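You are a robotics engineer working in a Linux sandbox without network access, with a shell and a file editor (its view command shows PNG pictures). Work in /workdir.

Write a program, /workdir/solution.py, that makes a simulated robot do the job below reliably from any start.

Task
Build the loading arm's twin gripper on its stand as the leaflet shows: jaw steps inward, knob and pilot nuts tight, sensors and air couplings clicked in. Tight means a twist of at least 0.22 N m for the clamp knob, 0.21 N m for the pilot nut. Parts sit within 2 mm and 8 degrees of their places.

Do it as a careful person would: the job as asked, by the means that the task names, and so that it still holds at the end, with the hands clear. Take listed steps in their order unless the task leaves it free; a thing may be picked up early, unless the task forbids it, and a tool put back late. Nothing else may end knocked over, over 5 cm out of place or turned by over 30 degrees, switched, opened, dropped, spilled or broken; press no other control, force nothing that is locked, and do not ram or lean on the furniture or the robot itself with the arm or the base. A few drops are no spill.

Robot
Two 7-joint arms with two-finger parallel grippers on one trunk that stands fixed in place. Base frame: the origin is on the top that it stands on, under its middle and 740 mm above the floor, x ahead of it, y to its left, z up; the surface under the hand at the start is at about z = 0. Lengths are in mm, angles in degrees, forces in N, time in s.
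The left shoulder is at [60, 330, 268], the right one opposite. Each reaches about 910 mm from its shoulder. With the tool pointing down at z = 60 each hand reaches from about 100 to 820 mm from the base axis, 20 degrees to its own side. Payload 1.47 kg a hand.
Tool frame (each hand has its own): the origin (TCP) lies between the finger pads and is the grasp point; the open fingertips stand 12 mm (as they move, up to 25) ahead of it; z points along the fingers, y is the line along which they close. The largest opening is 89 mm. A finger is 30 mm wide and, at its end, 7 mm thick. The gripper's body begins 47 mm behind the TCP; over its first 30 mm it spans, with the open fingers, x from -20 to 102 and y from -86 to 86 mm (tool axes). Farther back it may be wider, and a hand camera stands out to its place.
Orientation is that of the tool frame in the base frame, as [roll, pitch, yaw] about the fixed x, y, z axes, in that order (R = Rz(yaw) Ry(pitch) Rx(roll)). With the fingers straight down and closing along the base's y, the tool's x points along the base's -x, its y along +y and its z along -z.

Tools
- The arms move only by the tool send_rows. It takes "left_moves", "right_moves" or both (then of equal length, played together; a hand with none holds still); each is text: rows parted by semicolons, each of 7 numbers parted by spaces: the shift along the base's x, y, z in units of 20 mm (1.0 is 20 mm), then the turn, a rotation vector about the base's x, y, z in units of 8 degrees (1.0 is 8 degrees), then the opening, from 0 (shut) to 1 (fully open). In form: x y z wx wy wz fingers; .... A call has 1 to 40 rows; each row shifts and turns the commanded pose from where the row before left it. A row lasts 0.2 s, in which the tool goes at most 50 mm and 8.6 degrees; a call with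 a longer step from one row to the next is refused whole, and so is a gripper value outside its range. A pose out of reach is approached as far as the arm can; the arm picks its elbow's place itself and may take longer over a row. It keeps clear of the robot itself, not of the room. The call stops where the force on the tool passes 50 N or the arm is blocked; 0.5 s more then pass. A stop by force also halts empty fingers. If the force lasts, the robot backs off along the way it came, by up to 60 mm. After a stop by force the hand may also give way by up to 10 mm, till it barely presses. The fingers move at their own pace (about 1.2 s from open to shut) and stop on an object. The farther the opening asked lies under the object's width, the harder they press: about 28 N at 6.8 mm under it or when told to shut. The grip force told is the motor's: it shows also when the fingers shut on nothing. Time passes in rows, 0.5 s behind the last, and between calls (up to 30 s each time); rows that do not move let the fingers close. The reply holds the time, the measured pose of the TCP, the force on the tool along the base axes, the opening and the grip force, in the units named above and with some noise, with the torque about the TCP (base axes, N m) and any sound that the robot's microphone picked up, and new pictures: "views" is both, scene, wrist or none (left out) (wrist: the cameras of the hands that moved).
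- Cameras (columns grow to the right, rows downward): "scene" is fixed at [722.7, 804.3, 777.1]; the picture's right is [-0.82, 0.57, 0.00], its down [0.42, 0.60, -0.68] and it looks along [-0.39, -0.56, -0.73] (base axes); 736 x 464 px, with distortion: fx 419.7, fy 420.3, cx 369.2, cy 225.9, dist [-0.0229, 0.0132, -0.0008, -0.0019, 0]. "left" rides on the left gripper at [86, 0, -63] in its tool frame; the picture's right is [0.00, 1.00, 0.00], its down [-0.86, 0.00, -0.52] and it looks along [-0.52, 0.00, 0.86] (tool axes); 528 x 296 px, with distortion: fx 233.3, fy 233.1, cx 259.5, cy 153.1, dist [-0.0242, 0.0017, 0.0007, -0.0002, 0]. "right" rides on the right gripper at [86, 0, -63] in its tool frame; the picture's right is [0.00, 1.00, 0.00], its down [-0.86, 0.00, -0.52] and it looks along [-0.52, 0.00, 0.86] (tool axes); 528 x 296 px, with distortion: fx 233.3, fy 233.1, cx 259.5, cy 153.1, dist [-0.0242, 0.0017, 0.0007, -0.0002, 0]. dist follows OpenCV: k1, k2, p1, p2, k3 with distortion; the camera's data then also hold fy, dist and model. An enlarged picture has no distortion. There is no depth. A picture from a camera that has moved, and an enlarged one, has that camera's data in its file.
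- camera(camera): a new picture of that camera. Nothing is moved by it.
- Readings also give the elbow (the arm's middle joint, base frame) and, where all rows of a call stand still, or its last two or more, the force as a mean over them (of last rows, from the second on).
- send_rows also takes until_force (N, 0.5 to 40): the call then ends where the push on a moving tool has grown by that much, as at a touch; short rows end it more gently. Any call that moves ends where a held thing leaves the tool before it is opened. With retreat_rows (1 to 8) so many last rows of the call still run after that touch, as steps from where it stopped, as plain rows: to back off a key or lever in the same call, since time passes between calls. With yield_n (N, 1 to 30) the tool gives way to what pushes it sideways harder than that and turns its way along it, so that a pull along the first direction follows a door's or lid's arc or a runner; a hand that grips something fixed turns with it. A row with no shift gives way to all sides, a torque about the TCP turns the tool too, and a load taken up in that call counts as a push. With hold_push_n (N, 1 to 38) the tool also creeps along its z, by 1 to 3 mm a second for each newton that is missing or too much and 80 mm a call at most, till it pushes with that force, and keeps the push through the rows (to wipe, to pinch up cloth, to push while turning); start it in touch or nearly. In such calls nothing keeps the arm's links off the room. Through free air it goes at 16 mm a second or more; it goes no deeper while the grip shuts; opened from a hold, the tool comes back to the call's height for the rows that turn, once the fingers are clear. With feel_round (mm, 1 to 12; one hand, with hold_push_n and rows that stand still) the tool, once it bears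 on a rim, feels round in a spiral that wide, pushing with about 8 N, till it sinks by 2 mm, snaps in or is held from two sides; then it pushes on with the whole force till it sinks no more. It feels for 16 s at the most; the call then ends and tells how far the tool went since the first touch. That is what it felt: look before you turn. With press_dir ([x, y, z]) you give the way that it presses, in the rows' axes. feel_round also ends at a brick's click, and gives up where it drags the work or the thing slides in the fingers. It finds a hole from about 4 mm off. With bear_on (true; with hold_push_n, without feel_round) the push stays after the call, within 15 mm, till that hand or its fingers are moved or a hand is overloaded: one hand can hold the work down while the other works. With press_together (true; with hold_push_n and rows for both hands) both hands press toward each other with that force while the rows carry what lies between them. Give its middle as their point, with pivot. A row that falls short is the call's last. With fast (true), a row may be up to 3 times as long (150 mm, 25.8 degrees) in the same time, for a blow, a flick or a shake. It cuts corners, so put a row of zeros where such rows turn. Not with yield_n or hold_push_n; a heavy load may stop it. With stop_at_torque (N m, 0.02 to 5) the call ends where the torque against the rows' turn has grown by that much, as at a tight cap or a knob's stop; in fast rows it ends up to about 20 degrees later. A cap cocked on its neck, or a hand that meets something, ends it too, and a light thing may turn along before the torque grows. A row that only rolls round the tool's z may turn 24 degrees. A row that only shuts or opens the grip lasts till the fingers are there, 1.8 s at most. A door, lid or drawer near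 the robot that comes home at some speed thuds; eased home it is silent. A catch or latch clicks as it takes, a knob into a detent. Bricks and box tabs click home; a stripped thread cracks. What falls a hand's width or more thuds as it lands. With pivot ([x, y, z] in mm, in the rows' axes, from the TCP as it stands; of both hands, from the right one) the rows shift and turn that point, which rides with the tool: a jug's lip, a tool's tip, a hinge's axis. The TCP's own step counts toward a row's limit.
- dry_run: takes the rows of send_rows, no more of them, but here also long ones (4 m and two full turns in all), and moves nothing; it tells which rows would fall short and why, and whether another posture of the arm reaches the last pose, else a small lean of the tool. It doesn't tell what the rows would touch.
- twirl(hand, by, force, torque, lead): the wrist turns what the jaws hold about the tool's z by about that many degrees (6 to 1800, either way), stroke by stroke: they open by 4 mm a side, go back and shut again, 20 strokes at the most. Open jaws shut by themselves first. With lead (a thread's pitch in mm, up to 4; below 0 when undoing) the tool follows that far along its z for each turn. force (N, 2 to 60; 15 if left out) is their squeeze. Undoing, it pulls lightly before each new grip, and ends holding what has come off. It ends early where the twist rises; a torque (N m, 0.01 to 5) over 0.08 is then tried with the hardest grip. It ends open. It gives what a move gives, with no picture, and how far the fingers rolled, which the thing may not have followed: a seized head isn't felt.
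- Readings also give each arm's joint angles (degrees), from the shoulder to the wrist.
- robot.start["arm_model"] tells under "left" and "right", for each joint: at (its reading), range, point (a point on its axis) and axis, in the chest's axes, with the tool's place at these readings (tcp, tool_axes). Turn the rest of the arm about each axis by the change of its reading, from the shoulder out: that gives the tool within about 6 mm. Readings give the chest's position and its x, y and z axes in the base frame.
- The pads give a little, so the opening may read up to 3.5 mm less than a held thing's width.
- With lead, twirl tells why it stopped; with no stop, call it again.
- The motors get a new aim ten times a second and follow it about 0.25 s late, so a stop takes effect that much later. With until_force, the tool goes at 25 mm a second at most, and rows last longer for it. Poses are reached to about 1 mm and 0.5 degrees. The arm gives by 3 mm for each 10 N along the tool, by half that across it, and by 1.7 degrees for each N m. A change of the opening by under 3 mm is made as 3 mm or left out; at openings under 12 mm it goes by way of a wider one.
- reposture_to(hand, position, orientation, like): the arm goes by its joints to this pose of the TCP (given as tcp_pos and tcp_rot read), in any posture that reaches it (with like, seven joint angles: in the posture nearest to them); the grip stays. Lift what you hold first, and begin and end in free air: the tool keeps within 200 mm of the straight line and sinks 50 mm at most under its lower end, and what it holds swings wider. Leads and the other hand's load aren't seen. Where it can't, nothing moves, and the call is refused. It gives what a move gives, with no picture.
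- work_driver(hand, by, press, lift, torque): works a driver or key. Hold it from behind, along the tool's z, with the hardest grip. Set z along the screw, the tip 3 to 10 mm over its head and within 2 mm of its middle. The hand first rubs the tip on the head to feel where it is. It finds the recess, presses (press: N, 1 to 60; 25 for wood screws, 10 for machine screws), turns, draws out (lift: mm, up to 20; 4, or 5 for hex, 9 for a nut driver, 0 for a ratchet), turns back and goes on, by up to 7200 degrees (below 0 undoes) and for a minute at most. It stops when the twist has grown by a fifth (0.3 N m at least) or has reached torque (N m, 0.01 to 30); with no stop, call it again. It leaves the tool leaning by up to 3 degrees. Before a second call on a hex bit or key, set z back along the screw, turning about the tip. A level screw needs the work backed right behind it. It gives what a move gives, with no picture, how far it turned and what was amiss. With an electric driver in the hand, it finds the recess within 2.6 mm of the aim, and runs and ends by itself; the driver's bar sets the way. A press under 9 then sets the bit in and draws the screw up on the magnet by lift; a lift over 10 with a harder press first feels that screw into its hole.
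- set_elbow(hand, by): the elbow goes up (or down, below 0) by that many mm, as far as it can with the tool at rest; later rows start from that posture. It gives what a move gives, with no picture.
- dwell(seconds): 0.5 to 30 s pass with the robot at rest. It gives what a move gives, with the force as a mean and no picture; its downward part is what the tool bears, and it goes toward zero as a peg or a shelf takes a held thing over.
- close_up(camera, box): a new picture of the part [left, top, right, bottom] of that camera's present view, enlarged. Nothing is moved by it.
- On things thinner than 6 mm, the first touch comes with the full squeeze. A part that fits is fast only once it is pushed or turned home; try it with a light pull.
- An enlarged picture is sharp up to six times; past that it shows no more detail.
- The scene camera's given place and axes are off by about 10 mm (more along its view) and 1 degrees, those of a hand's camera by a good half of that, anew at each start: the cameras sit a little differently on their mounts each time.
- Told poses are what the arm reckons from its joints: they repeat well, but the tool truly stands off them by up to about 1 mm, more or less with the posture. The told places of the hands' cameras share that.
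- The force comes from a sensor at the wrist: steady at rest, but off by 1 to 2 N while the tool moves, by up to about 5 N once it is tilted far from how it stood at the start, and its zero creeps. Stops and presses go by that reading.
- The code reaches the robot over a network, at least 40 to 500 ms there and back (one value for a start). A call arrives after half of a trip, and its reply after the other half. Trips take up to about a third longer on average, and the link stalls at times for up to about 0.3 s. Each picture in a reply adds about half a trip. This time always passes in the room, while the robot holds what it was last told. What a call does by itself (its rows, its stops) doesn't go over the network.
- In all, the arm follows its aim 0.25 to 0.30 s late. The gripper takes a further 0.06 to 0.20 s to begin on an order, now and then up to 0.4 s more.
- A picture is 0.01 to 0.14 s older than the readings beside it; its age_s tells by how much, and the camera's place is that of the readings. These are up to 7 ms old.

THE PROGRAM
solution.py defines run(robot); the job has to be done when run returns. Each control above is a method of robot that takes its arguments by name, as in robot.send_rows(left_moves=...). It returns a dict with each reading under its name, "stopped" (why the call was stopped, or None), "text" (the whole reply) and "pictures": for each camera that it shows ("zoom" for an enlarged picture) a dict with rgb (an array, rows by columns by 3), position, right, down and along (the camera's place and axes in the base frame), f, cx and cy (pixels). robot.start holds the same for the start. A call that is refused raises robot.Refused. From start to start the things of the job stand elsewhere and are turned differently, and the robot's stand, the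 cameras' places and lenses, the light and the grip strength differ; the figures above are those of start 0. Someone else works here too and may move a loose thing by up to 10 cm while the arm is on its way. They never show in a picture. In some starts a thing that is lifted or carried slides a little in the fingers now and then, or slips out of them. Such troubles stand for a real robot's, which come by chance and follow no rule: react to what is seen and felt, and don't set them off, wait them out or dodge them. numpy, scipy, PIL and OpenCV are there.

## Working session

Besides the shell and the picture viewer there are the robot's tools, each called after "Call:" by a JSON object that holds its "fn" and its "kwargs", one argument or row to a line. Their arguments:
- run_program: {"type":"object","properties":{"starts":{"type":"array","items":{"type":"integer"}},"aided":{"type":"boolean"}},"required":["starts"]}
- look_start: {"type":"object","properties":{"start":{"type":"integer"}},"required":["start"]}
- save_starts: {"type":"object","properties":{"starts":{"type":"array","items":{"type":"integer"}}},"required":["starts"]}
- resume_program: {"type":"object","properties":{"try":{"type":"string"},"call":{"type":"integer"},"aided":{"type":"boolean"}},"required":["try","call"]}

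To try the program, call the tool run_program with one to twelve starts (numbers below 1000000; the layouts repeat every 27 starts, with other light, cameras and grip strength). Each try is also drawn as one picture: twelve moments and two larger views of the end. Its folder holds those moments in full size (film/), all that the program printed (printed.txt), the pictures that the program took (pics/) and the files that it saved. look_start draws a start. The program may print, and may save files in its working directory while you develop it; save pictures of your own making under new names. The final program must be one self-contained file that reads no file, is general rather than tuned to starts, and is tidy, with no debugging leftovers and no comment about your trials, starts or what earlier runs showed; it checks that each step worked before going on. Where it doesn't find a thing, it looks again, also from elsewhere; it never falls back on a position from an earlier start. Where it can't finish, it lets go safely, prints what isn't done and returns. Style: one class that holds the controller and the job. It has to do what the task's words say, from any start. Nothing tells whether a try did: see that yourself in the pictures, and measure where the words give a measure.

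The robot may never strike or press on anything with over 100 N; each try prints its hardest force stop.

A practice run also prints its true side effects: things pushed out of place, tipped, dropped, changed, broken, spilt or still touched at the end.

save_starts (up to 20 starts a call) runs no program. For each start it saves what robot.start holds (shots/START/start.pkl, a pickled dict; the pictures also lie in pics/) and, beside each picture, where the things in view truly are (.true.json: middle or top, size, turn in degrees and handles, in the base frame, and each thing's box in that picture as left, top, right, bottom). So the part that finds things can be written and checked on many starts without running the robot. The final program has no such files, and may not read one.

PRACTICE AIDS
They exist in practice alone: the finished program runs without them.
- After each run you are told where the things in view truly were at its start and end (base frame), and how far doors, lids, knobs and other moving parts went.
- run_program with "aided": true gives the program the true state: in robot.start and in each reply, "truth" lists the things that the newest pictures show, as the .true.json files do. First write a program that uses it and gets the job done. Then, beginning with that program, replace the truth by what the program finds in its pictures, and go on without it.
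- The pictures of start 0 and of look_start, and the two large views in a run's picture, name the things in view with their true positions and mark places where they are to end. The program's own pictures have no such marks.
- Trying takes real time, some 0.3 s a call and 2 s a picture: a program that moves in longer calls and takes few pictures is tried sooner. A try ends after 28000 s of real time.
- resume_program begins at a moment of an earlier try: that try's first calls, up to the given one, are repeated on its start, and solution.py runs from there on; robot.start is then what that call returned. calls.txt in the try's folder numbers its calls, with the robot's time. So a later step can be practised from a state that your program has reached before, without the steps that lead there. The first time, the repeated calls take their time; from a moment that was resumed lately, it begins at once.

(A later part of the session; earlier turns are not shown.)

```bash
cd /workdir; cat src/e_detect.py src/f_plan.py
```

```text
# ---------------------------------------------------------------- finding things

COLOURS = ('black', 'grey', 'white', 'yellow', 'red', 'blue', 'green', 'wood')
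EDGE_TURNS = 8
BORDER = 150
NOTHING = np.zeros((0, 16))


def ramp(value, low, high):
    return np.clip((value - low) / (high - low), 0, 1)


def blurred(image, sigma):
    return cv2.GaussianBlur(image, (0, 0), sigma)


def colours_in(image, likely):
    """How much each pixel differs from the bench, and how well it suits each of the colours."""
    red, green, blue = np.log(image + 6).transpose(2, 0, 1)
    tone = np.dstack([(red + green + blue) / 3, blurred(red - green, 0.8), blurred(green - blue, 0.8)])
    plain = (np.abs(tone[..., 1] - 0.05) < 0.15) & (np.abs(tone[..., 2] - 0.1) < 0.2)
    sample = tone[plain & likely] if (plain & likely).sum() > 300 else tone.reshape(-1, 3)
    bench = np.median(sample[sample[:, 0] > np.percentile(sample[:, 0], 75) - 0.4], axis=0)
    small, local = tone[::3, ::3] - bench, np.zeros(3, np.float32)
    for limits, sigma in (((0.5, 0.04, 0.045), 9), ((0.2, 0.025, 0.03), 5), ((0.12, 0.02, 0.025), 4)):
        bare = np.float32(np.exp(-(((small - local) / limits) ** 4).sum(2, keepdims=True)))
        local = np.float32((blurred(small * bare, sigma) + 0.01 * local) / (blurred(bare, sigma)[..., None] + 0.01))
    light, warm, sand = (tone - bench - cv2.resize(local, tone.shape[1::-1])).transpose(2, 0, 1)
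    odd = np.maximum.reduce([ramp(-light, 0.18, 0.42), ramp(light, 0.08, 0.2), ramp(-warm - sand, 0.025, 0.065),
                             ramp(np.hypot(warm, sand), 0.08, 0.16)])
    hues = {'yellow': ramp(sand, 0.2, 0.5) * ramp(sand - warm, 0.1, 0.3),
            'red': ramp(warm, 0.2, 0.5) * ramp(warm - sand, 0.1, 0.3),
            'blue': ramp(-warm - sand, 0.35, 0.6) * ramp(-sand, 0.12, 0.3),
            'green': ramp(-warm, 0.1, 0.22) * ramp(sand - warm, 0.05, 0.2),
            'wood': ramp(np.minimum(warm, sand), 0.08, 0.18) * ramp(np.abs(sand - warm), 0.3, 0.2)}
    dull = odd * (1 - np.maximum.reduce(list(hues.values())))
    hues.update(black=dull * ramp(-light, 0.25, 0.75), grey=dull * ramp(light, -1.25, -0.7),
                white=dull * ramp(light, -0.45, -0.05))
    return odd, hues


def edge_maps(image, grain):
    """How clear an edge each pixel shows, for each direction of the edge's normal."""
    dx, dy = (cv2.Sobel(image, -1, *order, ksize=1) for order in ((1, 0), (0, 1)))
    xx, yy, xy = (dx * dx).sum(2), (dy * dy).sum(2), (dx * dy).sum(2)
    contrast = (xx + yy) / (0.1 * image.mean(2) + 2 * grain) ** 2
    angle = np.arange(EDGE_TURNS)[:, None, None] * 2 * np.pi / EDGE_TURNS
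    agreement = (np.cos(angle) * (xx - yy) + np.sin(angle) * 2 * xy) / (xx + yy + 1e-6)
    return contrast / (contrast + 1) * np.maximum(agreement, 0) ** 2


def with_colours(view, point=None, boxes=NOTHING):
    """A copy of a view at about a pixel per mm at a point, or at the bench, with maps of its colours."""
    if point is None:
        point = on_plane(view, np.array(view['image'].shape[1::-1]) / 2, 0)
    shrink = min(1.0, 1.3 * np.linalg.norm(point - view['pose'][:3, 3]) / view['f'])
    image = cv2.resize(view['image'], None, fx=shrink, fy=shrink, interpolation=cv2.INTER_AREA)
    view = dict(view, image=image, f=view['f'] * shrink, centre=(view['centre'] + 0.5) * shrink - 0.5, full=view)
    grid = np.dstack(np.meshgrid(*(np.arange(4, size, 8) for size in image.shape[1::-1])))
    likely = ~hidden_by(np.vstack([boxes, view['fingers']]), on_plane(view, grid.reshape(-1, 2), 0), view['pose'][:3, 3])
    likely = cv2.resize(np.uint8(likely.reshape(grid.shape[:2])), image.shape[1::-1]) > 0
    view['odd'], view['hues'] = colours_in(image, likely)
    return view


def with_evidence(view, point=None, boxes=NOTHING):
    """A view with its colours and with maps of what speaks for each colour and each direction of edge."""
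    view = with_colours(view, point, boxes)
    maps = [1.3 * view['hues'][colour] + 0.7 * view['odd'] - 1 for colour in COLOURS]
    maps = np.array([*maps, *(edge_maps(view['image'], view['grain']) - 0.3)], np.float16)
    return dict(view, maps=np.pad(maps, ((0, 0), (BORDER, BORDER), (BORDER, BORDER))))


def painted(view, solids, pose, stride=1):
    """The pixels that a model covers in a view, and the numbers of their colours."""
    to_camera = inverse(view['pose']) @ pose
    level = inverse(to_camera)[2, 3]
    solids = sorted((s for s in solids if s['colour']), key=lambda s: -abs(level - (s['low'][2] + s['high'][2]) / 2))
    clouds = [np.clip(pixels(view, place(to_camera @ s['pose'], s['corners'])), -900, 1500) / stride for s in solids]
    origin = np.floor(np.vstack(clouds).min(0))
    labels = np.zeros(np.int32(np.vstack(clouds).max(0) - origin + 2)[::-1] * 2, np.uint8)
    for solid, cloud in zip(solids, clouds):
        cv2.fillConvexPoly(labels, cv2.convexHull(np.int32((cloud - origin) * 16)),
                           COLOURS.index(solid['colour']) + 1, shift=3)
    y, x = np.nonzero(labels[::2, ::2])
    return np.int32(np.c_[x, y] + origin) * stride, labels[2 * y, 2 * x].astype(int) - 1


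def in_picture(view, spots, margin=0):
    return ((spots >= margin) & (spots < np.array(view['image'].shape[1::-1]) - margin)).all(-1)


def edge_layers(view, to_camera, points, directions):
    """The numbers of the maps that hold the evidence for a model's edge points."""
    dx, dy = (pixels(view, place(to_camera, points + 0.1 * directions)) - pixels(view, place(to_camera, points))).T
    return len(COLOURS) + np.int32(np.round((np.arctan2(dy, dx) / np.pi + 0.5) * EDGE_TURNS)) % EDGE_TURNS


def best_shift(view, solids, pose, reach, with_edges, blockers=NOTHING):
    """The evidence for a model, in mm squared, and the shift in pixels at which it is greatest."""
    scale = view['f'] / np.linalg.norm(pose[:3, 3] - view['pose'][:3, 3])
    stride = 2 if len(solids) < 14 and solids[0]['high'][0] < 20 else 3
    spots, layers = painted(view, solids, pose, stride)
    weights = np.full(len(spots), (stride / scale) ** 2)
    if with_edges:
        to_camera = inverse(view['pose']) @ pose
        points, directions = seen_edges(view, solids, pose, view['pose'], blockers)
        spots = np.vstack([spots, np.int32(np.round(pixels(view, place(to_camera, points))))])
        layers = np.r_[layers, edge_layers(view, to_camera, points, directions)]
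        weights = np.r_[weights, np.full(len(points), 12.0)]
    keep = in_picture(view, spots, -20)
    steps = np.arange(0, min(reach * scale, BORDER - 22) + 1, 1 if with_edges else 2).astype(int)
    shifts = np.dstack(np.meshgrid(*[np.r_[-steps[:0:-1], steps]] * 2)).reshape(-1, 2)
    _, height, width = view['maps'].shape
    starts = (layers[keep] * height + spots[keep, 1] + BORDER) * width + spots[keep, 0] + BORDER
    evidence = np.concatenate([np.float32(weights[keep]) @ view['maps'].take(starts[:, None] + batch)
                               for batch in np.array_split(shifts @ [1, width], len(shifts) // 500 + 1)])
    return evidence.max(), shifts[evidence.argmax()]


def slid(view, kind, pose, reach, with_edges):
    """The greatest evidence for a thing that may lie up to reach from a pose, and its pose there."""
    evidence, shift = best_shift(view, MODELS[kind], pose, reach, with_edges, view['fingers'])
    middle = place(pose, MIDDLES[kind])
    moved = on_plane(view, pixels(view, place(inverse(view['pose']), middle)) + shift, middle[2])
    return evidence, pose_of(pose[:3, 3] + moved - middle, pose[:3, :3])


def shown_share(view, kind, pose, boxes):
    """How much of a thing's outline lies in the picture with nothing in front of it."""
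    points = place(pose, MIDDLES[kind] + 0.85 * (CORNERS[kind][::3] - MIDDLES[kind]))
    local = place(inverse(view['pose']), points)
    shown = in_picture(view, pixels(view, local), 2) & (local[:, 2] > 20)
    return np.mean(shown & ~hidden_by(np.vstack([view['fingers'], boxes]), points, view['pose'][:3, 3]))


def examined(view, kind, pose, boxes):
    """A loose part fitted to a view from a pose near its own, with how well it suits."""
    pose, edges = fit_pose([view['full']], MODELS[kind], pose, [3, 3, 0, 0, 0, 10], [2.5, 2, 1.5, 1.2, 1, 0.7], boxes)
    spots, layers = painted(view, MODELS[kind], pose)
    keep = in_picture(view, spots)
    colour = view['maps'][layers[keep], spots[keep, 1] + BORDER, spots[keep, 0] + BORDER].sum(dtype=float)
    colour /= max(keep.sum(), 1)
    evidence = best_shift(view, MODELS[kind], pose, 0, True, view['fingers'])[0]
    return dict(thing_at(kind, pose), edges=edges, colour=colour, shown=shown_share(view, kind, pose, boxes),
                evidence=evidence * edges ** 0.5 * (1 if lies_as_usual(kind, pose) else 0.85),
                range=np.linalg.norm(pose[:3, 3] - view['pose'][:3, 3]))


def convincing(thing, expected=False):
    """Whether a fit shows a real part; where one is expected, it may be as pale as the bench."""
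    colour = thing['colour'] + 0.4 * expected
    return thing['edges'] > 0.33 and colour > 0.3 and thing['edges'] + colour / 2 > 0.7


def part_at(view, pixel, kinds, boxes, level=0.0):
    """The loose part that explains the picture round a pixel best, or None."""
    spot = np.r_[on_plane(view, pixel, level + 12)[:2], level]
    rough = []
    for kind in kinds:
        reach = 30 if kind == 'body' else 16
        tries = [(*slid(view, kind, rested(kind, rotation, spot), reach, False), kind) for rotation in attitudes(kind)]
        tries.sort(key=lambda entry: -entry[0])
        rough += tries[:8] + [entry for entry in tries[8:] if lies_as_usual(kind, entry[1])][:8]
    most = max(entry[0] for entry in rough)
    closer = [(*slid(view, kind, pose, 5, True), kind) for evidence, pose, kind in rough if evidence > 0.3 * most]
    closer.sort(key=lambda entry: -entry[0] * (1 if lies_as_usual(entry[2], entry[1]) else 0.85))
    found = [examined(view, kind, pose, boxes) for _, pose, kind in closer[:5]]
    found = [thing for thing in found if convincing(thing) and not overlaps(thing, boxes)]
    return max(found, key=lambda thing: thing['evidence'], default=None)


def overlaps(thing, boxes):
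    return (distances(boxes, place(thing['pose'], filling(thing['kind']))) < 0).any(0).mean() > 0.15


def kinds_at(view, pixel, scale):
    """The kinds of part that the colours round a pixel leave possible."""
    x, y = np.int32(pixel)
    reach = int(14 * scale)
    area = {colour: hue[max(y - reach, 0):y + reach, max(x - reach, 0):x + reach].sum() / scale ** 2
            for colour, hue in view['hues'].items()}
    needs = {'cover': area['red'] > 120, 'piston': area['yellow'] > 120, 'sensor': area['yellow'] > 50,
             'coupling': area['yellow'] > 15 and area['white'] + area['blue'] > 10,
             'jaw': area['black'] > 70, 'knob': area['black'] > 250,
             'nut': area['grey'] > 150, 'body': area['grey'] > 300}
    return [kind for kind, possible in needs.items() if possible]


def parts_in(view, boxes, known, on_bench):
    """The loose parts in a view besides those that are known; on_bench tells where parts can lie."""
    eye, hues = view['pose'][:3, 3], view['hues']
    left = np.float32(view['odd'] * (1 - np.maximum.reduce([hues['blue'], hues['green'], hues['wood']])))
    scale = view['f'] / np.linalg.norm(on_plane(view, np.array(left.shape[::-1]) / 2, 10) - eye)
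    grown = np.vstack([boxes, view['fingers']]) + np.r_[np.zeros(12), 2.5, 2.5, 2.5, 0]
    found = []

    def explain(thing):
        spots = painted(view, MODELS[thing['kind']], thing['pose'])[0]
        mask = np.zeros(left.shape, np.uint8)
        mask[tuple(spots[in_picture(view, spots)].T[::-1])] = 1
        left[cv2.dilate(mask, np.ones((5, 5))) > 0] = 0

    for thing in known:
        explain(thing)
    y, x = np.nonzero(left[::3, ::3] > 0.2)
    points = on_plane(view, 3 * np.c_[x, y], 1)
    covered = np.zeros(left[::3, ::3].shape, np.uint8)
    covered[y, x] = hidden_by(grown, points, eye) | ~on_bench(points)
    left[np.kron(covered, np.ones((3, 3), bool))[:left.shape[0], :left.shape[1]] > 0] = 0
    surround = blurred(np.float32(view['odd']), 30 * scale)
    for _ in range(24):
        bulk = blurred(left, 4 * scale) * (surround < 0.85)
        y, x = np.unravel_index(bulk.argmax(), bulk.shape)
        if bulk[y, x] < 0.42:
            break
        others = np.vstack([boxes] + [thing['boxes'] for thing in known + found])
        kinds = kinds_at(view, (x, y), scale)
        thing = part_at(view, (x, y), kinds, others) if kinds else None
        if thing:
            found.append(thing)
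            explain(thing)
        cv2.circle(left, (int(x), int(y)), int((6 if thing else 14) * scale), 0, -1)
    return found


def rough_poses(views, kind, colour, boxes=NOTHING):
    """The places where a big thing's footprint covers much of its colour in plan, the best first."""
    cell, solids = 5.0, [solid for solid in MODELS[kind] if solid['colour'] == colour]
    x, y = np.meshgrid(np.arange(-100, 1000, cell), np.arange(-800, 800, cell), indexing='ij')
    plan = np.stack([x, y, np.full(x.shape, solids[0]['high'][2])], -1)
    total, count = np.zeros(x.shape, np.float32), np.zeros(x.shape, np.float32)
    for view in (with_colours(view, boxes=boxes) for view in views):
        local = place(inverse(view['pose']), plan)
        spots = np.float32(pixels(view, local))
        hue = cv2.remap(np.float32(view['hues'][colour]), spots[..., 0], spots[..., 1], cv2.INTER_LINEAR)
        shown = in_picture(view, spots) & (local[..., 2] > 20)
        marked = shown & (hue > 0.2)
        shown[marked] = ~hidden_by(np.vstack([boxes, view['fingers']]), plan[marked], view['pose'][:3, 3])
        total, count = total + hue * shown, count + shown
    steps, yaws = np.arange(-38, 39) * cell, np.arange(-180, 0, 3.0)
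    patch = np.stack([*np.meshgrid(steps, steps, indexing='ij'), np.full((77, 77), 3.0)], -1).reshape(-1, 3)
    scores = []
    for yaw in yaws:
        away = distances(bounds(solids, frame(yaw=yaw)), patch).min(0).reshape(77, 77)
        mask = np.float32((away <= 0) - 0.6 * ((away > 4) & (away < 24))) / (away <= 0).sum()
        scores.append(cv2.filter2D(total / np.maximum(count, 1), -1, np.float32(mask), borderType=cv2.BORDER_CONSTANT))
    scores, poses = np.array(scores), []
    while len(poses) < 3 and scores.max() > 0.3:
        k, i, j = np.unravel_index(scores.argmax(), scores.shape)
        poses.append(frame(x[i, j], y[i, j], yaw=yaws[k]))
        scores[:, np.hypot(x - x[i, j], y - y[i, j]) < 120] = 0
    return poses


def big_thing(views, kind, poses, reach, boxes=NOTHING):
    """A big thing fitted to the views that show most of it, from the best of some rough poses; or None."""
    shares = [shown_share(view, kind, poses[0], boxes) for view in views]
    views = [with_evidence(views[i], poses[0][:3, 3], boxes) for i in np.argsort(shares)[::-1][:3] if shares[i] > 0.45]
    if not views:
        return None
    free = [4, 4, 4, 8, 8, 3] if kind == 'bar' else [4, 4, 0, 0, 0, 3]
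    found = []
    for _, pose in sorted((slid(views[0], kind, pose, reach, True) for pose in poses), key=lambda e: -e[0])[:3]:
        pose, edges = fit_pose([view['full'] for view in views], MODELS[kind], pose, free,
                               [4, 3, 3, 2, 2, 1.5, 1, 1], boxes)
        evidence = sum(best_shift(view, MODELS[kind], pose, 0, True, view['fingers'])[0] for view in views)
        found.append(dict(thing_at(kind, pose), edges=edges, evidence=evidence))
    best = max(found, key=lambda thing: thing['evidence'])
    return best if best['edges'] > 0.3 and best['evidence'] > 0 else None


def lies_about(kind, pose):
    """The poses to try for a big thing whose footprint is roughly known."""
    lies = [(12, 0), (0, 0), (9.5, 18), (9.5, -18)] if kind == 'bar' else [(0, 0)]
    return [pose @ frame(yaw=flip + turned) @ frame(z=height, roll=roll)
            for flip in (0, 180) for turned in (0, -2.5, 2.5) for height, roll in lies]


def leaflet_in(view, stand):
    """The leaflet's pose: where, behind the stand, its outline and its frames lie on most edges of a view."""
    points, directions = edge_points(LEAFLET, np.array([0, -500, 600.0]), 20)
    shifts = np.arange(-130, 131, 3.0)[:, None] * [1, 0, 0]
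    maps, best = np.array([blurred(np.float32(layer), 1.0) for layer in view['maps']]), (-np.inf, None)
    to_camera = inverse(view['pose']) @ stand
    for yaw, back in itertools.product(np.arange(-21, 21.1, 1.5), range(150, 301, 3)):
        pose = frame(y=back, yaw=yaw)
        layers = edge_layers(view, to_camera @ pose, points, directions)
        spots = pixels(view, place(to_camera, place(pose, points) + shifts[:, None]))
        x, y = np.clip(np.int32(spots + BORDER + 0.5), 0, np.array(maps.shape[:0:-1]) - 1).transpose(2, 0, 1)
        evidence = np.maximum(maps[layers, y, x], 0).mean(1)
        if evidence.max() > best[0]:
            best = evidence.max(), stand @ frame(*shifts[evidence.argmax()]) @ pose
    return best[1]


def in_sight(tool, points, farthest, boxes):
    """Which points a hand's camera sees well from a pose: over the fingers, near enough and from above."""
    camera = tool @ CAMERA_MOUNT
    local = place(inverse(camera), points)
    (across, down), ranges = (local[:, :2] / np.maximum(local[:, 2:], 1)).T, np.linalg.norm(local, axis=1)
    seen = (np.abs(across) < 1.02) & (down > -0.56) & (down < 0.1) & (ranges < min(farthest, camera[2, 3] / 0.6))
    seen[seen] = ~hidden_by(boxes, points[seen], camera[:3, 3])
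    return seen


def rough_mount(view):
    """The place of a hand's camera on the tool, from where the open fingers show in its picture."""
    view, best = with_evidence(view, view['tool'][:3, 3]), (-np.inf, None)
    for depth in range(-21, 22, 3):
        mount = CAMERA_MOUNT @ frame(z=depth)
        evidence, shift = best_shift(dict(view, pose=view['tool'] @ mount), finger_solids(view['opening']),
                                     view['tool'], 24, True)
        if evidence > best[0]:
            best = evidence, mount @ frame(*(-shift * inverse(mount)[2, 3] / view['f']))
    return best[1]


def calibrated(mount, finger_views, stand_views, stand):
    """A camera's mount and the stand's pose fitted together, and the share of edges found."""
    def camera(view, change):
        return view['tool'] @ mount @ nudged(frame(), change[:6])

    sights = [(view, finger_solids(view['opening']), NOTHING, lambda c, view=view: (view['tool'], camera(view, c)))
              for view in finger_views]
    sights += [(view, MODELS['stand'], view['fingers'], lambda c, view=view: (nudged(stand, c[6:]), camera(view, c)))
               for view in stand_views]
    change, shares = fit_edges(sights, [4, 4, 4, 0.6, 0.6, 0.6, 5, 5, 0.4, 0, 0, 2], [3, 2.5, 2, 1.5, 1.5, 1, 1, 0.7])
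    return mount @ nudged(frame(), change[:6]), nudged(stand, change[6:]), np.median(shares)


# ---------------------------------------------------------------- the leaflet's steps and the ways to hold a part

# Each part and its seat in the stand's frame, in the leaflet's order.
STEPS = ([('bar', frame(z=BAR_SEAT)), ('knob', frame(z=BAR_TOP))]
         + [('body', frame(rod, 0, BAR_TOP)) for rod in RODS]
         + [('piston', frame(rod, 0, 52.2)) for rod in RODS]
         + [('jaw', frame(rod, 0, 65.5, yaw=slot) @ frame(25.15)) for rod in RODS for slot in SLOTS]
         + [('cover', frame(rod, 0, 75.8)) for rod in RODS]
         + [('nut', frame(rod, 0, 100)) for rod in RODS]
         + [('coupling', frame(x, -SOCKET_Y, 30)) for x in (-SOCKET_X, SOCKET_X)]
         + [('sensor', frame(x, SOCKET_Y, 30)) for x in (-SOCKET_X, SOCKET_X)])
SCREWS, PLUGS = ('knob', 'nut'), ('coupling', 'sensor')

# How far over its seat a part first meets what guides it, and how far the tool may lean there.
ENTRY = {'bar': 28, 'knob': 16, 'body': 74, 'piston': 62, 'jaw': 10, 'cover': 38, 'nut': 14,
         'coupling': 10, 'sensor': 10}
SEAT_LEAN = {'bar': 12, 'coupling': 42, 'sensor': 42}
STANDOFF = 62.0             # the height from which a hand looks at a part before it takes it
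HOVER = 22.0                # and over the entry, from which it looks at the seat

# Where the pads can take a part: the point between them, the tool's turn there, the width, and what it costs.
ACROSS, ALONG, UPRIGHT = frame(roll=180), frame(roll=180, yaw=90), frame(roll=90)
HOLDS = {
    'bar': [((0, 0, 12), ACROSS, 58, 0)] + [((x, 0, 6), frame(roll=180 + skew), 58 + bool(skew), 25 + 2 * abs(skew))
                                            for x in (-31, 31) for skew in (0, -10, 10, -17, 17)],
    'knob': [((0, 0, 21), ACROSS, 35, 0), ((0, 0, 16), UPRIGHT, 32, 40)],
    'body': [((0, 7, 27), ALONG, 58, 0)],
    'piston': [((0, 0, 36), ACROSS, 16, 0), ((0, 0, 11), ACROSS, 21, 20), ((0, 0, 22.5), UPRIGHT, 45, 40)],
    'jaw': [((8, 0, 21.5), ACROSS, 12, 0), ((0, 0, 6.5), ALONG, 26, 20), ((10, 0, 14.4), UPRIGHT, 29, 40)]
    + [((0, 0, 6.5), frame(roll=180, yaw=side * skew), width, 45)
       for skew, width in ((18, 19), (36, 25), (54, 28), (72, 28)) for side in (-1, 1)],
    'cover': [((0, 0, 19), ACROSS, 26, 0), ((0, 0, 2.3), ACROSS, 48, 20)],
    'nut': [((0, 0, 12), ACROSS, 27, 0), ((0, 0, 11), UPRIGHT, 22, 40)],
    'coupling': [((0, 0, 28), ACROSS, 13, 0), ((0, 0, 12.5), ACROSS, 16, 30), ((0, 0, 19), UPRIGHT, 38, 40)],
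    'sensor': [((0, 0, 32), ACROSS, 13, 0), ((0, 0, 12), ACROSS, 16, 30), ((0, 0, 21.8), UPRIGHT, 44, 40)],
}
# Where that point can lie on a pad: across it, back from its tip, and what that costs.
PAD_SPOTS = [(0, 9, 0), (0, 5.5, 6), (0, 4, 12)] + [
    (side * across, depth, cost) for side in (-1, 1) for across, depth, cost in ((9, 6, 10), (11, 4, 16), (12, 3, 26))]


def spins(kind):
    """The turns about its own axis that leave a part as it is."""
    count = {'bar': 1, 'jaw': 1, 'body': 3}.get(kind, 24)
    return np.array([frame(yaw=360 * i / count) for i in range(count)])


@functools.lru_cache(maxsize=None)
def grips(kind):
    """The ways to hold a kind of part: the tool's pose in the part's frame, the width and a cost."""
    found, boxes = [], bounds(MODELS[kind], frame())
    is_round = len(spins(kind)) > 3
    for point, closing, width, hold_cost in HOLDS[kind]:
        angles = (0, 5) if is_round and closing is UPRIGHT else range(0, 360, 10)
        flips = (0,) if is_round and closing is ACROSS else (0, 180)
        tip, bulk = fingertip(width), hand_balls(width)[hand_balls(width)[:, 3] > 1]
        pads = [(x, side * (width / 2 + 1), tip - z) for x in range(-15, 16, 3) for z in range(0, 38, 3)
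                for side in (-1, 1)]
        for flip, angle, (across, depth, cost) in itertools.product(flips, angles, PAD_SPOTS):
            if kind in SCREWS and closing is ACROSS and across and not angle:
                continue
            pose = frame(*point) @ closing @ frame(pitch=angle, yaw=flip) @ frame(across, 0, depth - tip)
            if ((distances(boxes, place(pose, bulk[:, :3])) - bulk[:, 3]).min() > 0
                    and not within(MODELS[kind], place(pose, pads)).any()):
                found.append(dict(pose=pose, width=width, cost=hold_cost + cost))
    return found


@functools.lru_cache(maxsize=None)
def part_points(kind):
    """Points spread through a part, to keep it clear of other things."""
    return np.vstack([place(solid['pose'], list(itertools.product(*(
        np.linspace(low, high, int((high - low) / 18) + 2) for low, high in zip(solid['low'], solid['high'])))))
        for solid in MODELS[kind] if solid['colour']])


def stance(hand, tool, width, rise, boxes, slants):
    """The cost of coming down to a pose, the opening to do it with and the pose to start from; or None."""
    closed = hand_balls(width)
    if (place(tool, closed[:, :3])[:, 2] - 1.25 * closed[:, 3]).min() < 0.9:
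        return None
    found = posture(hand, tool)
    if found is None:
        return None
    options, strain = [], (found[0][6] / 70) ** 2 + (found[0][4] / 40) ** 2
    for slack, cost in ((10, 0), (5, 8)):
        balls = np.vstack([closed, hand_balls(width + slack)])
        below = min(clearance(hand, tool, balls, boxes), 7)
        for slant in slants if below > 0.7 else ():
            way = rise * (UP + slant * np.cross(UP, tool[:3, 1]))
            room = min(below, *(clearance(hand, frame(*share * way) @ tool, balls, boxes) for share in (0.25, 0.5, 1)))
            if room > 0.7:
                options.append(dict(tool=tool, over=frame(*way) @ tool, opening=width + slack,
                                    cost=cost + strain + 4 * (7 - room) + 15 * abs(slant)))
            if room > min(below - 1, 4):
                break
        if options and options[-1]['cost'] < strain + 12:
            break
    return min(options, key=lambda option: option['cost'], default=None)


def stances(hand, kind, pose, boxes, rise, steepest=66, bias=lambda tool: 0, slants=(0,)):
    """How a hand can stand at a part: the least cost for each grip, and a function that ranks a grip's stances."""
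    tools = pose @ spins(kind) @ np.array([grip['pose'] for grip in grips(kind)])[:, None]
    lean = np.degrees(np.arccos(np.clip(-tools[..., 2, 2], -1, 1)))
    askew = np.degrees(np.arcsin(np.minimum(np.abs(tools[..., 2, 1]), 1)))
    least = np.where((lean <= steepest) & (askew < (30 if kind == 'bar' else 8)), lean ** 2 / 100 + askew, np.inf)

    @functools.lru_cache(maxsize=None)
    def ranked(number):
        options = []
        for tool, cost in zip(tools[number], least[number]):
            found = cost < np.inf and stance(hand, tool, grips(kind)[number]['width'], rise, boxes, slants)
            if found:
                options.append(dict(found, cost=cost + found['cost'] + bias(tool)))
        return sorted(options, key=lambda option: option['cost'])

    return least.min(1), ranked


def cheapest(kind, start, end):
    """The best grip for taking a part from one set of stances to another, with its stances; or None."""
    costs = np.array([grip['cost'] for grip in grips(kind)])
    floor, found = costs + start[0] + end[0], []
    for number in np.argsort(floor):
        if len(found) == 5 or floor[number] >= min([np.inf] + [plan['cost'] for plan in found]):
            break
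        if start[1](number) and end[1](number):
            take, puts = start[1](number)[0], end[1](number)
            found.append(dict(grip=number, take=take, puts=puts, cost=costs[number] + take['cost'] + puts[0]['cost']))
    return min(found, key=lambda plan: plan['cost'], default=None)
```

```bash
cd /workdir; sed -n 1,400p src/m_controller.py
```

```text
# ---------------------------------------------------------------- the controller and the job

BIG_THINGS = {'bar': 'blue', 'rack': 'white', 'rest': 'wood'}
TWIST = 0.3                 # N m, with a margin over what counts as tight
LEAD = 2.6                  # mm a turn
FEWEST_TURNS = 3.5          # a thread that is tight sooner is crossed
ARM_GIVE = 0.15             # mm for each newton across the tool


class Setback(Exception):
    """A step did not go as planned."""


class GripperBuilder:
    """Drives the two arms and builds the twin gripper."""

    def __init__(self, robot):
        self.robot = robot
        self.readings = dict(robot.start)
        self.start_pictures = robot.start['pictures']
        self.aim = {hand: self.tool(hand) for hand in HANDS}    # the commanded poses
        self.arrivals = dict.fromkeys(HANDS, 1)                 # how many readings each aim rests on
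        self.opening = dict.fromkeys(HANDS, FULL_OPENING)
        self.mounts = {}                                        # the cameras' measured places on the tools
        self.bench = self.stand = self.leaflet = None
        self.main, self.side = HANDS                            # the assembling and the helping hand
        self.hand = self.main                                   # the hand that is at work
        self.things = []                                        # what lies on the bench
        self.built = []                                         # the steps that are done
        self.held = None
        self.lost = []                                          # places round which something has to be sought
        self.searches = []                                      # the searches of the bench that a step has left
        self.shunned = []                                       # hands and tool poses that have failed
        self.random = np.random.default_rng(0)

    # ------------------------------------------------------------ moving

    def call(self, control, **arguments):
        try:
            reply = getattr(self.robot, control)(**arguments)
        except self.robot.Refused as refusal:
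            raise Setback(f'{control} was refused: {refusal}') from refusal
        self.readings.update(reply)
        return reply

    def tool(self, hand=None):
        hand = hand or self.hand
        return frame(*self.readings[f'{hand}_tcp_pos'], *self.readings[f'{hand}_tcp_rot'])

    def width(self):
        return self.readings[f'{self.hand}_width']

    def force(self):
        return np.array(self.readings[f'{self.hand}_contact_force'])

    def joints(self):
        return self.readings[f'{self.hand}_joint angles']

    def reset_aim(self):
        self.aim[self.hand], self.arrivals[self.hand] = self.tool(), 0

    def follow(self, poses, opening=None, **options):
        """Takes the tool through poses that lie a row apart; tells whether it got to the last."""
        hand = self.hand
        if opening is not None:
            self.opening[hand] = opening
        for first in range(0, len(poses), 40):
            batch = poses[first:first + 40]
            moves = {f'{hand}_moves': rows(self.aim[hand], batch, self.opening[hand])}
            stopped = self.call('send_rows', views='none', **moves, **options)['stopped']
            shift, angle = gap(self.tool(), batch[-1])
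            arrived = not stopped and shift < 5 and angle < 3
            if arrived and not options:
                self.arrivals[hand] += 1
                self.aim[hand] = blend(batch[-1], self.tool(), 1 / min(self.arrivals[hand], 4))
            elif arrived and 'hold_push_n' not in options:
                self.aim[hand] = batch[-1]
            else:
                self.reset_aim()
            self.check_hold()
            if not arrived:
                return False
        return True

    def go(self, goal, stride=40.0, **options):
        return self.follow(line(self.aim[self.hand], goal, stride), **options)

    def rise(self, height):
        """Lifts the tool straight up, gently at first."""
        start = self.aim[self.hand]
        return self.follow([raised(start, min(height, h)) for h in (4, 12, *np.arange(28, height + 16, 16))])

    def set_fingers(self, opening):
        self.follow([self.aim[self.hand]], opening)

    def check_hold(self):
        if self.held and self.width() < self.held['width'] - 5:
            kind, self.held = self.held['kind'], None
            self.lost.append(self.tool()[:3, 3])
            raise Setback(f'the {kind} slipped out of the fingers')

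    def assembly(self):
        """The solids of the stand and of what is built on it, in the stand's frame."""
        return MODELS['stand'] + [dict(solid, pose=seat @ solid['pose'])
                                  for kind, seat in self.built for solid in MODELS[kind]]

    def fixtures(self):
        """Bounding shapes of the robot's trunk, the leaflet, the wall and the stand with all on it."""
        return np.vstack([bounds(TRUNK + arm_base('left') + arm_base('right'), frame()), bounds(WALL, self.bench),
                          bounds(EASEL, self.leaflet), bounds(self.assembly(), self.stand)])

    def obstacles(self, hand, but=None):
        """Bounding shapes of all that a hand and its arm must keep clear of."""
        idle = other(hand)
        tool, elbow = self.tool(idle), np.array(self.readings[f'{idle}_elbow'])
        if idle == self.hand and self.mounts:
            tool = self.resting_poses(idle)[0]
            elbow = posture(idle, tool)[1]
        balls = np.array([(0, 0, -40, 90), (80, 0, -80, 45), (0, 0, -140, 70), (0, 0, -230, 65)], float)
        balls[:, :3] = place(tool, balls[:, :3])
        found = posture(idle, tool)
        balls = np.vstack([balls, arm_balls(idle, elbow, found[2] if found else balls[-1, :3])])
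        arm = [post(r, z - r, z + r, 'white', x, y) for x, y, z, r in balls]
        arm.append(post(116, 205, 345, 'white', *SHOULDERS[idle][:2]))
        return np.vstack([bounds(TRUNK + arm, frame()), KEEP_OUT[idle], bounds(WALL, self.bench),
                          bounds(EASEL, self.leaflet), bounds(self.assembly(), self.stand)]
                         + [thing['boxes'] for thing in self.things if thing is not but])

    def load_balls(self, points, opening=None):
        """The hand, at its present and its next opening, and points of the held part, as balls in the tool's frame."""
        balls = [hand_balls(round(width)) for width in (self.width(), opening or self.width())]
        if self.held:
            balls.append(np.c_[place(self.held['pose'], points), np.zeros(len(points))])
        return np.vstack(balls)

    def meets_itself(self, poses, opening=None):
        """Whether the robot would stop on a way to keep clear of its own body."""
        moves = rows(self.aim[self.hand], poses[::-(len(poses) // 40 + 1)][::-1], opening or self.width())
        return 'would meet' in self.call('dry_run', **{f'{self.hand}_moves': moves})['text']

    def travel(self, goals, opening=None, onward=()):
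        """Takes the hand by a free way to the first goal that it can get to and go on from; tells whether it did."""
        hand = self.hand
        bar_known = self.built or self.known('bar') or self.held
        unseen = bounds([block(-2000, 2000, -2000, 2000, -50, 47 if bar_known else 110, 'white')], frame())
        boxes = np.vstack([self.obstacles(hand), unseen])
        balls = self.load_balls(self.held and part_points(self.held['kind']), opening)
        for goal in goals:
            ways = itertools.islice(routes(hand, self.aim[hand], self.joints()[6], goal, balls, boxes), 0, 12, 4)
            poses = next((way for way in ways if not self.meets_itself([*way, *onward], opening)), None)
            if poses:
                self.arrivals[hand] = 0
                arrived = self.follow(poses, opening)
                self.lift_elbow()
                if arrived:
                    return True
        return False

    def lift_elbow(self):
        """Brings the elbow back over the arm, where the arm's model expects it."""
        if abs(self.joints()[2]) > 25:
            self.call('set_elbow', hand=self.hand, by=250)
            self.reset_aim()

    def unwind(self):
        """Turns the hand's camera away from its own arm, which leaves the wrist free both ways."""
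        terms = arm_terms(self.hand, self.tool(), 0)
        goal = arm_pose(self.hand, [terms[0], np.clip(terms[1], 260, 520), max(terms[2], 340), 0, 0, 0])
        angles = Rotation.from_matrix(goal[:3, :3]).as_euler('xyz', degrees=True)
        self.call('reposture_to', hand=self.hand, position=goal[:3, 3].tolist(), orientation=angles.tolist(),
                  like=posture(self.hand, goal)[0].tolist())
        self.reset_aim()

    def resting_poses(self, hand):
        """Poses that fold an arm up high; first those away from the other arm, the stand and the wall."""
        def merit(pose):
            wall = min(420 - place(inverse(self.bench), pose[:3, 3])[1], 130)
            return 10 * wall + gap(pose, self.bench)[0] + np.linalg.norm(pose[:3, 3] - SHOULDERS[other(hand)])

        return sorted((arm_pose(hand, [bearing, 380, 740, 0, -70, 0]) for bearing in range(-90, 91, 15)),
                      key=merit, reverse=True)

    def park(self):
        if not self.travel(self.resting_poses(self.hand)):
            raise Setback(f'the {self.hand} arm finds no way to rest')

    def use(self, hand):
        """Gets the other arm out of the way and a hand ready to work."""
        if hand != self.hand:
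            self.park()
            self.hand = hand
        if hand not in self.mounts:
            self.calibrate()

    # ------------------------------------------------------------ looking

    def look(self, point=None, zoom=1.0, middle=None):
        """An enlarged picture from the hand's camera, about a point or a pixel."""
        wide, mount = self.start_pictures[self.hand], self.mounts.get(self.hand, CAMERA_MOUNT)
        size = np.array(wide['rgb'].shape[1::-1], float)
        if point is not None:
            local = place(inverse(self.tool() @ mount), point)
            middle = [wide['cx'], wide['cy']] + wide['f'] * local[:2] / max(local[2], 1)
        corner = np.clip((size / 2 if middle is None else middle) - size / zoom / 2, 0, size - size / zoom)
        box = np.r_[corner, corner + size / zoom].tolist()
        picture = self.call('close_up', camera=self.hand, box=box)['pictures']['zoom']
        tool, opening = self.tool(), self.width()
        fingers = bounds(finger_solids(opening) + knuckle_solids(opening), tool)
        return dict(view_of(picture, tool @ mount, fingers), tool=tool, opening=opening)

    def find_stand(self):
        """Finds the stand roughly in the scene's picture; the leaflet stands on its far side."""
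        picture = self.start_pictures['scene']
        for _ in range(3):
            for pose in rough_poses([view_of(picture, camera_pose(picture), NOTHING)], 'stand', 'green')[:1]:
                self.stand = self.bench = pose
                self.leaflet = pose @ frame(y=190)
                self.main, self.side = sorted(HANDS, key=lambda hand: place(inverse(self.bench), SHOULDERS[hand])[1])
                return
            picture = self.call('camera', camera='scene')['pictures']['scene']
        raise Setback('the stand is not in sight')

    def calibrate(self):
        """Measures the camera's place on the hand, and the stand's, from views of the fingers and the stand."""
        outward = heading(self.stand[:3, 3] - SHOULDERS[self.hand])
        fingers, sights = [], []
        for along, yaw, lean in ((0, 0, 15), (-60, -70, 0), (60, -135, -10), (60, 70, 25), (-60, 135, 5)):
            point = place(self.stand, [along, 0, 20])
            if self.travel([vantage(point, outward + yaw * less, lean + more, distance) for less, more, distance
                            in ((1, 0, 230), (1, -lean, 240), (0.8, -lean, 260), (0.5, 20, 260))], FULL_OPENING):
                fingers.append(self.look(zoom=1.7, middle=(260, 235)))
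                sights.append(self.look())
        if not sights:
            raise Setback(f'the {self.hand} hand cannot get over the stand')
        mount = pose_of(np.median([rough_mount(view)[:3, 3] for view in fingers], axis=0), CAMERA_MOUNT[:3, :3])
        views = [dict(view, pose=view['tool'] @ mount) for view in sights]
        stand = big_thing(views, 'stand', lies_about('stand', self.stand), 45)
        if not stand:
            raise Setback('the stand does not look as expected')
        mount, stand, share = calibrated(mount, fingers, sights, stand['pose'])
        if share < 0.3:
            raise Setback(f'the {self.hand} camera cannot be measured')
        self.mounts[self.hand] = mount
        if self.hand == self.main:
            self.stand = stand
            self.bench = min((stand, stand @ frame(yaw=180)), key=lambda pose: gap(pose, self.bench)[1])

    def find_leaflet(self):
        """Measures where the leaflet stands, which the arms must keep clear of."""
        middle, facing = place(self.bench, [0, 260, 110]), heading(self.bench[:, 1])
        for turned in (150, -150, 180, 120, -120, 90, -90):
            if self.travel([vantage(middle, facing + turned, lean, 400) for lean in (-20, -10, 0)], FULL_OPENING):
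                view = self.look()
                rough = leaflet_in(with_evidence(view, middle), self.bench)
                pose, share = fit_pose([view], LEAFLET, rough, [6, 6, 0, 0, 0, 2], [6, 4, 4, 3, 2, 2])
                if share > 0.36:
                    self.leaflet = pose
                    return
        raise Setback('the leaflet is not in sight')

    def on_bench(self, points):
        along, across, _ = place(inverse(self.bench), points).T
        return (along > -600) & (along < 720) & (across > -330) & (across < 440)

    def bench_points(self, spacing):
        """Points all over the free part of the bench."""
        points = place(self.bench, list(itertools.product(
            np.arange(-560, 681, spacing), np.arange(-300, 401, spacing), [10])))
        return points[(distances(self.fixtures(), points).min(0) > 15) & (points[:, 0] > -60)]

    def known(self, kind):
        return [thing for thing in self.things if thing['kind'] == kind]

    def surplus(self, kind):
        """How many more things of a kind are accounted for than there are."""
        return len(self.known(kind)) + [built for built, _ in self.built].count(kind) - COUNTS.get(kind, 1)

    def missing(self):
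        return [kind for kind in (*COUNTS, 'rest' if self.built else 'bar') if self.surplus(kind) < 0]

    def forget(self, things):
        self.things = [thing for thing in self.things if not any(thing is gone for gone in things)]

    def blockers(self):
        return np.vstack([self.fixtures()] + [thing['boxes'] for thing in self.things if thing['kind'] in BIG_THINGS])

    def take_in_big_things(self, views):
        for kind, colour in BIG_THINGS.items():
            if not self.known(kind) and not (kind == 'bar' and self.built):
                for pose in rough_poses(views, kind, colour, self.blockers()):
                    thing = big_thing(views, kind, lies_about(kind, pose), 18, self.blockers())
                    if thing:
                        self.things.append(thing)
                        break

    def take_in(self, view, shown=0.8):
        """Brings the list of loose parts up to date with a view, where it shows them as well as any before."""
        boxes, eye = self.blockers(), view['pose'][:3, 3]
        loose = [thing for thing in self.things if thing['kind'] in COUNTS]
        stale = [thing for thing in loose if shown_share(view, thing['kind'], thing['pose'], boxes) > shown
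                 and np.linalg.norm(thing['pose'][:3, 3] - eye) < max(250, 1.1 * thing['range'])]
        self.forget(stale)
        kept = [thing for thing in self.things if thing['kind'] in COUNTS]
        self.things += [thing for thing in parts_in(view, boxes, kept, self.on_bench) if thing['shown'] > 0.75]
        for old in stale:
            if not overlaps(old, np.vstack([NOTHING] + [thing['boxes'] for thing in self.things])):
                again = examined(view, old['kind'], slid(view, old['kind'], old['pose'], 5, True)[1], boxes)
                if convincing(again, expected=True):
                    self.things.append(again)
        for kind in COUNTS:
            odd = [thing for thing in self.known(kind) if not lies_as_usual(kind, thing['pose'])]
            self.forget(sorted(odd, key=lambda thing: thing.get('edges', 1))[:max(self.surplus(kind), 0)])

    def search(self, points, farthest=560, stops=9):
        """Looks over points of the bench from as few poses as will show them, and takes in what it sees."""
        hand, boxes = self.hand, self.obstacles(self.hand)
        ring = ((260, 280, 0, 0), (260, 280, 25, 0), (400, 280, 18, 0), (520, 260, 18, 0), (620, 260, 30, 0),
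                (700, 280, 45, 0), (300, 260, 10, 90), (300, 260, 10, -90))
        poses = [arm_pose(hand, [bearing + self.random.uniform(-8, 8), radius, height, 0, -lean, roll])
                 for bearing in range(-140, 141, 20) for radius, height, lean, roll in ring]
        poses += [vantage(point, heading(point - SHOULDERS[hand]) + self.random.uniform(-130, 130),
                          self.random.uniform(-5, 20), self.random.uniform(0.6, 0.8) * farthest)
                  for point in self.random.choice(points, 60)]
        poses = [pose for pose in poses if clearance(hand, pose, hand_balls(FULL_OPENING), boxes) > 25]
        covers = np.array([in_sight(pose, points, farthest, boxes) for pose in poses]).reshape(-1, len(points))
        views = []
        while len(views) < 2 * stops and len(poses) and covers.sum(1).max() > len(points) / 120:
            best = np.argmax(covers.sum(1) / [1200 + gap(pose, self.aim[hand])[0] for pose in poses])
            if self.travel([poses[best]], FULL_OPENING):
                covers &= ~covers[best]
                views += [self.look(zoom=1.5, middle=corner) for corner in ((0, 0), (1000, 0))]
            covers[best] = False
        self.take_in_big_things(views)
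        for view in views:
            self.take_in(with_evidence(view, boxes=boxes))

    def search_round(self, point, radius=150):
        points = self.bench_points(25)
        points = points[np.hypot(*(points - point)[:, :2].T) < radius]
        if len(points):
            self.search(points, 400, 3)

    def inspect(self, thing):
        """Looks closely at a thing and its neighbours; returns it as it lies now, or None if it has gone."""
        kind, middle = thing['kind'], place(thing['pose'], MIDDLES[thing['kind']])
        view = self.look(middle, 1.0 if kind == 'bar' else 1.9)
        if kind == 'bar':
            self.forget([thing])
            self.things += filter(None, [big_thing([view], kind, [thing['pose']], 25, self.fixtures())])
        else:
            self.take_in(with_evidence(view, middle, self.blockers()), 0.6)
        near = [found for found in self.known(kind) if found is not thing
                and np.linalg.norm(place(found['pose'], MIDDLES[kind]) - middle) < 12]
        if not near:
            self.lost.append(middle)
        return near[0] if near else None

    # ------------------------------------------------------------ planning

    def bias(self, hand, eager=True):
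        """A cost for a stance close to one that has failed and, if eager, for one far from where the hand is."""
        def cost(tool):
            shift, angle = gap(raised(tool, STANDOFF), self.aim[hand])
            likeness = [gap(tool, failed) for who, failed in self.shunned if who == hand]
            return (eager * (min(shift, 60) / 10 + shift / 100 + min(angle, 30) / 10)
                    + sum(8 + 25 * np.exp(-(turned / 40) ** 2) for away, turned in likeness if away < 40))
        return cost

    def takes(self, hand, thing):
        return stances(hand, thing['kind'], thing['pose'], self.obstacles(hand, thing), STANDOFF,
                       bias=self.bias(hand), slants=(0, 0.6, -0.6))

    def seatings(self, kind, seat):
        return stances(self.main, kind, self.stand @ seat, self.obstacles(self.main), ENTRY[kind] + HOVER,
                       SEAT_LEAN.get(kind, 1), self.bias(self.main, eager=False))

    def free_spots(self, hand, kind):
        """Clear places on the bench that both this hand and the main hand reach well, the best first."""
        points = self.bench_points(30)
        along, across, _ = place(inverse(self.bench), points).T
        room = distances(np.vstack([self.fixtures(), self.obstacles(hand)]), points).min(0)
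        room -= np.abs(CORNERS[kind] - MIDDLES[kind]).max()
        away = {h: np.hypot(*(points - SHOULDERS[h])[:, :2].T) for h in HANDS}
        merit = np.minimum(room, 80) - np.abs(away[self.main] - 420) / 8 - np.maximum(away[hand] - 500, 0) / 4
        merit[(room < 20) | (across < -220) | (np.abs(along) > 480)] = -np.inf
        spots = []
        while len(spots) < 5 and merit.max() > -np.inf:
            spots.append(points[merit.argmax()] * [1, 1, 0])
            merit[np.linalg.norm(points - spots[-1], axis=1) < 70] = -np.inf
        return spots

    def plan_move(self, hand, thing, takes, seatings=None):
        """A plan to lay a thing down in the clear, as near to its usual way as a hand can turn it; or None."""
        kind, boxes, spots = thing['kind'], self.obstacles(hand, thing), self.free_spots(hand, thing['kind'])
        main_boxes = self.obstacles(self.main, thing)
        for roll, pitch in RESTING[kind]:
            plans = []
            for spot, yaw in itertools.product(spots, range(0, period(kind, roll, pitch), 30)):
                goal = rested(kind, frame(0, 0, 0, roll, pitch, yaw)[:3, :3], spot)
                plan = cheapest(kind, takes, stances(hand, kind, goal, boxes, STANDOFF))
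```

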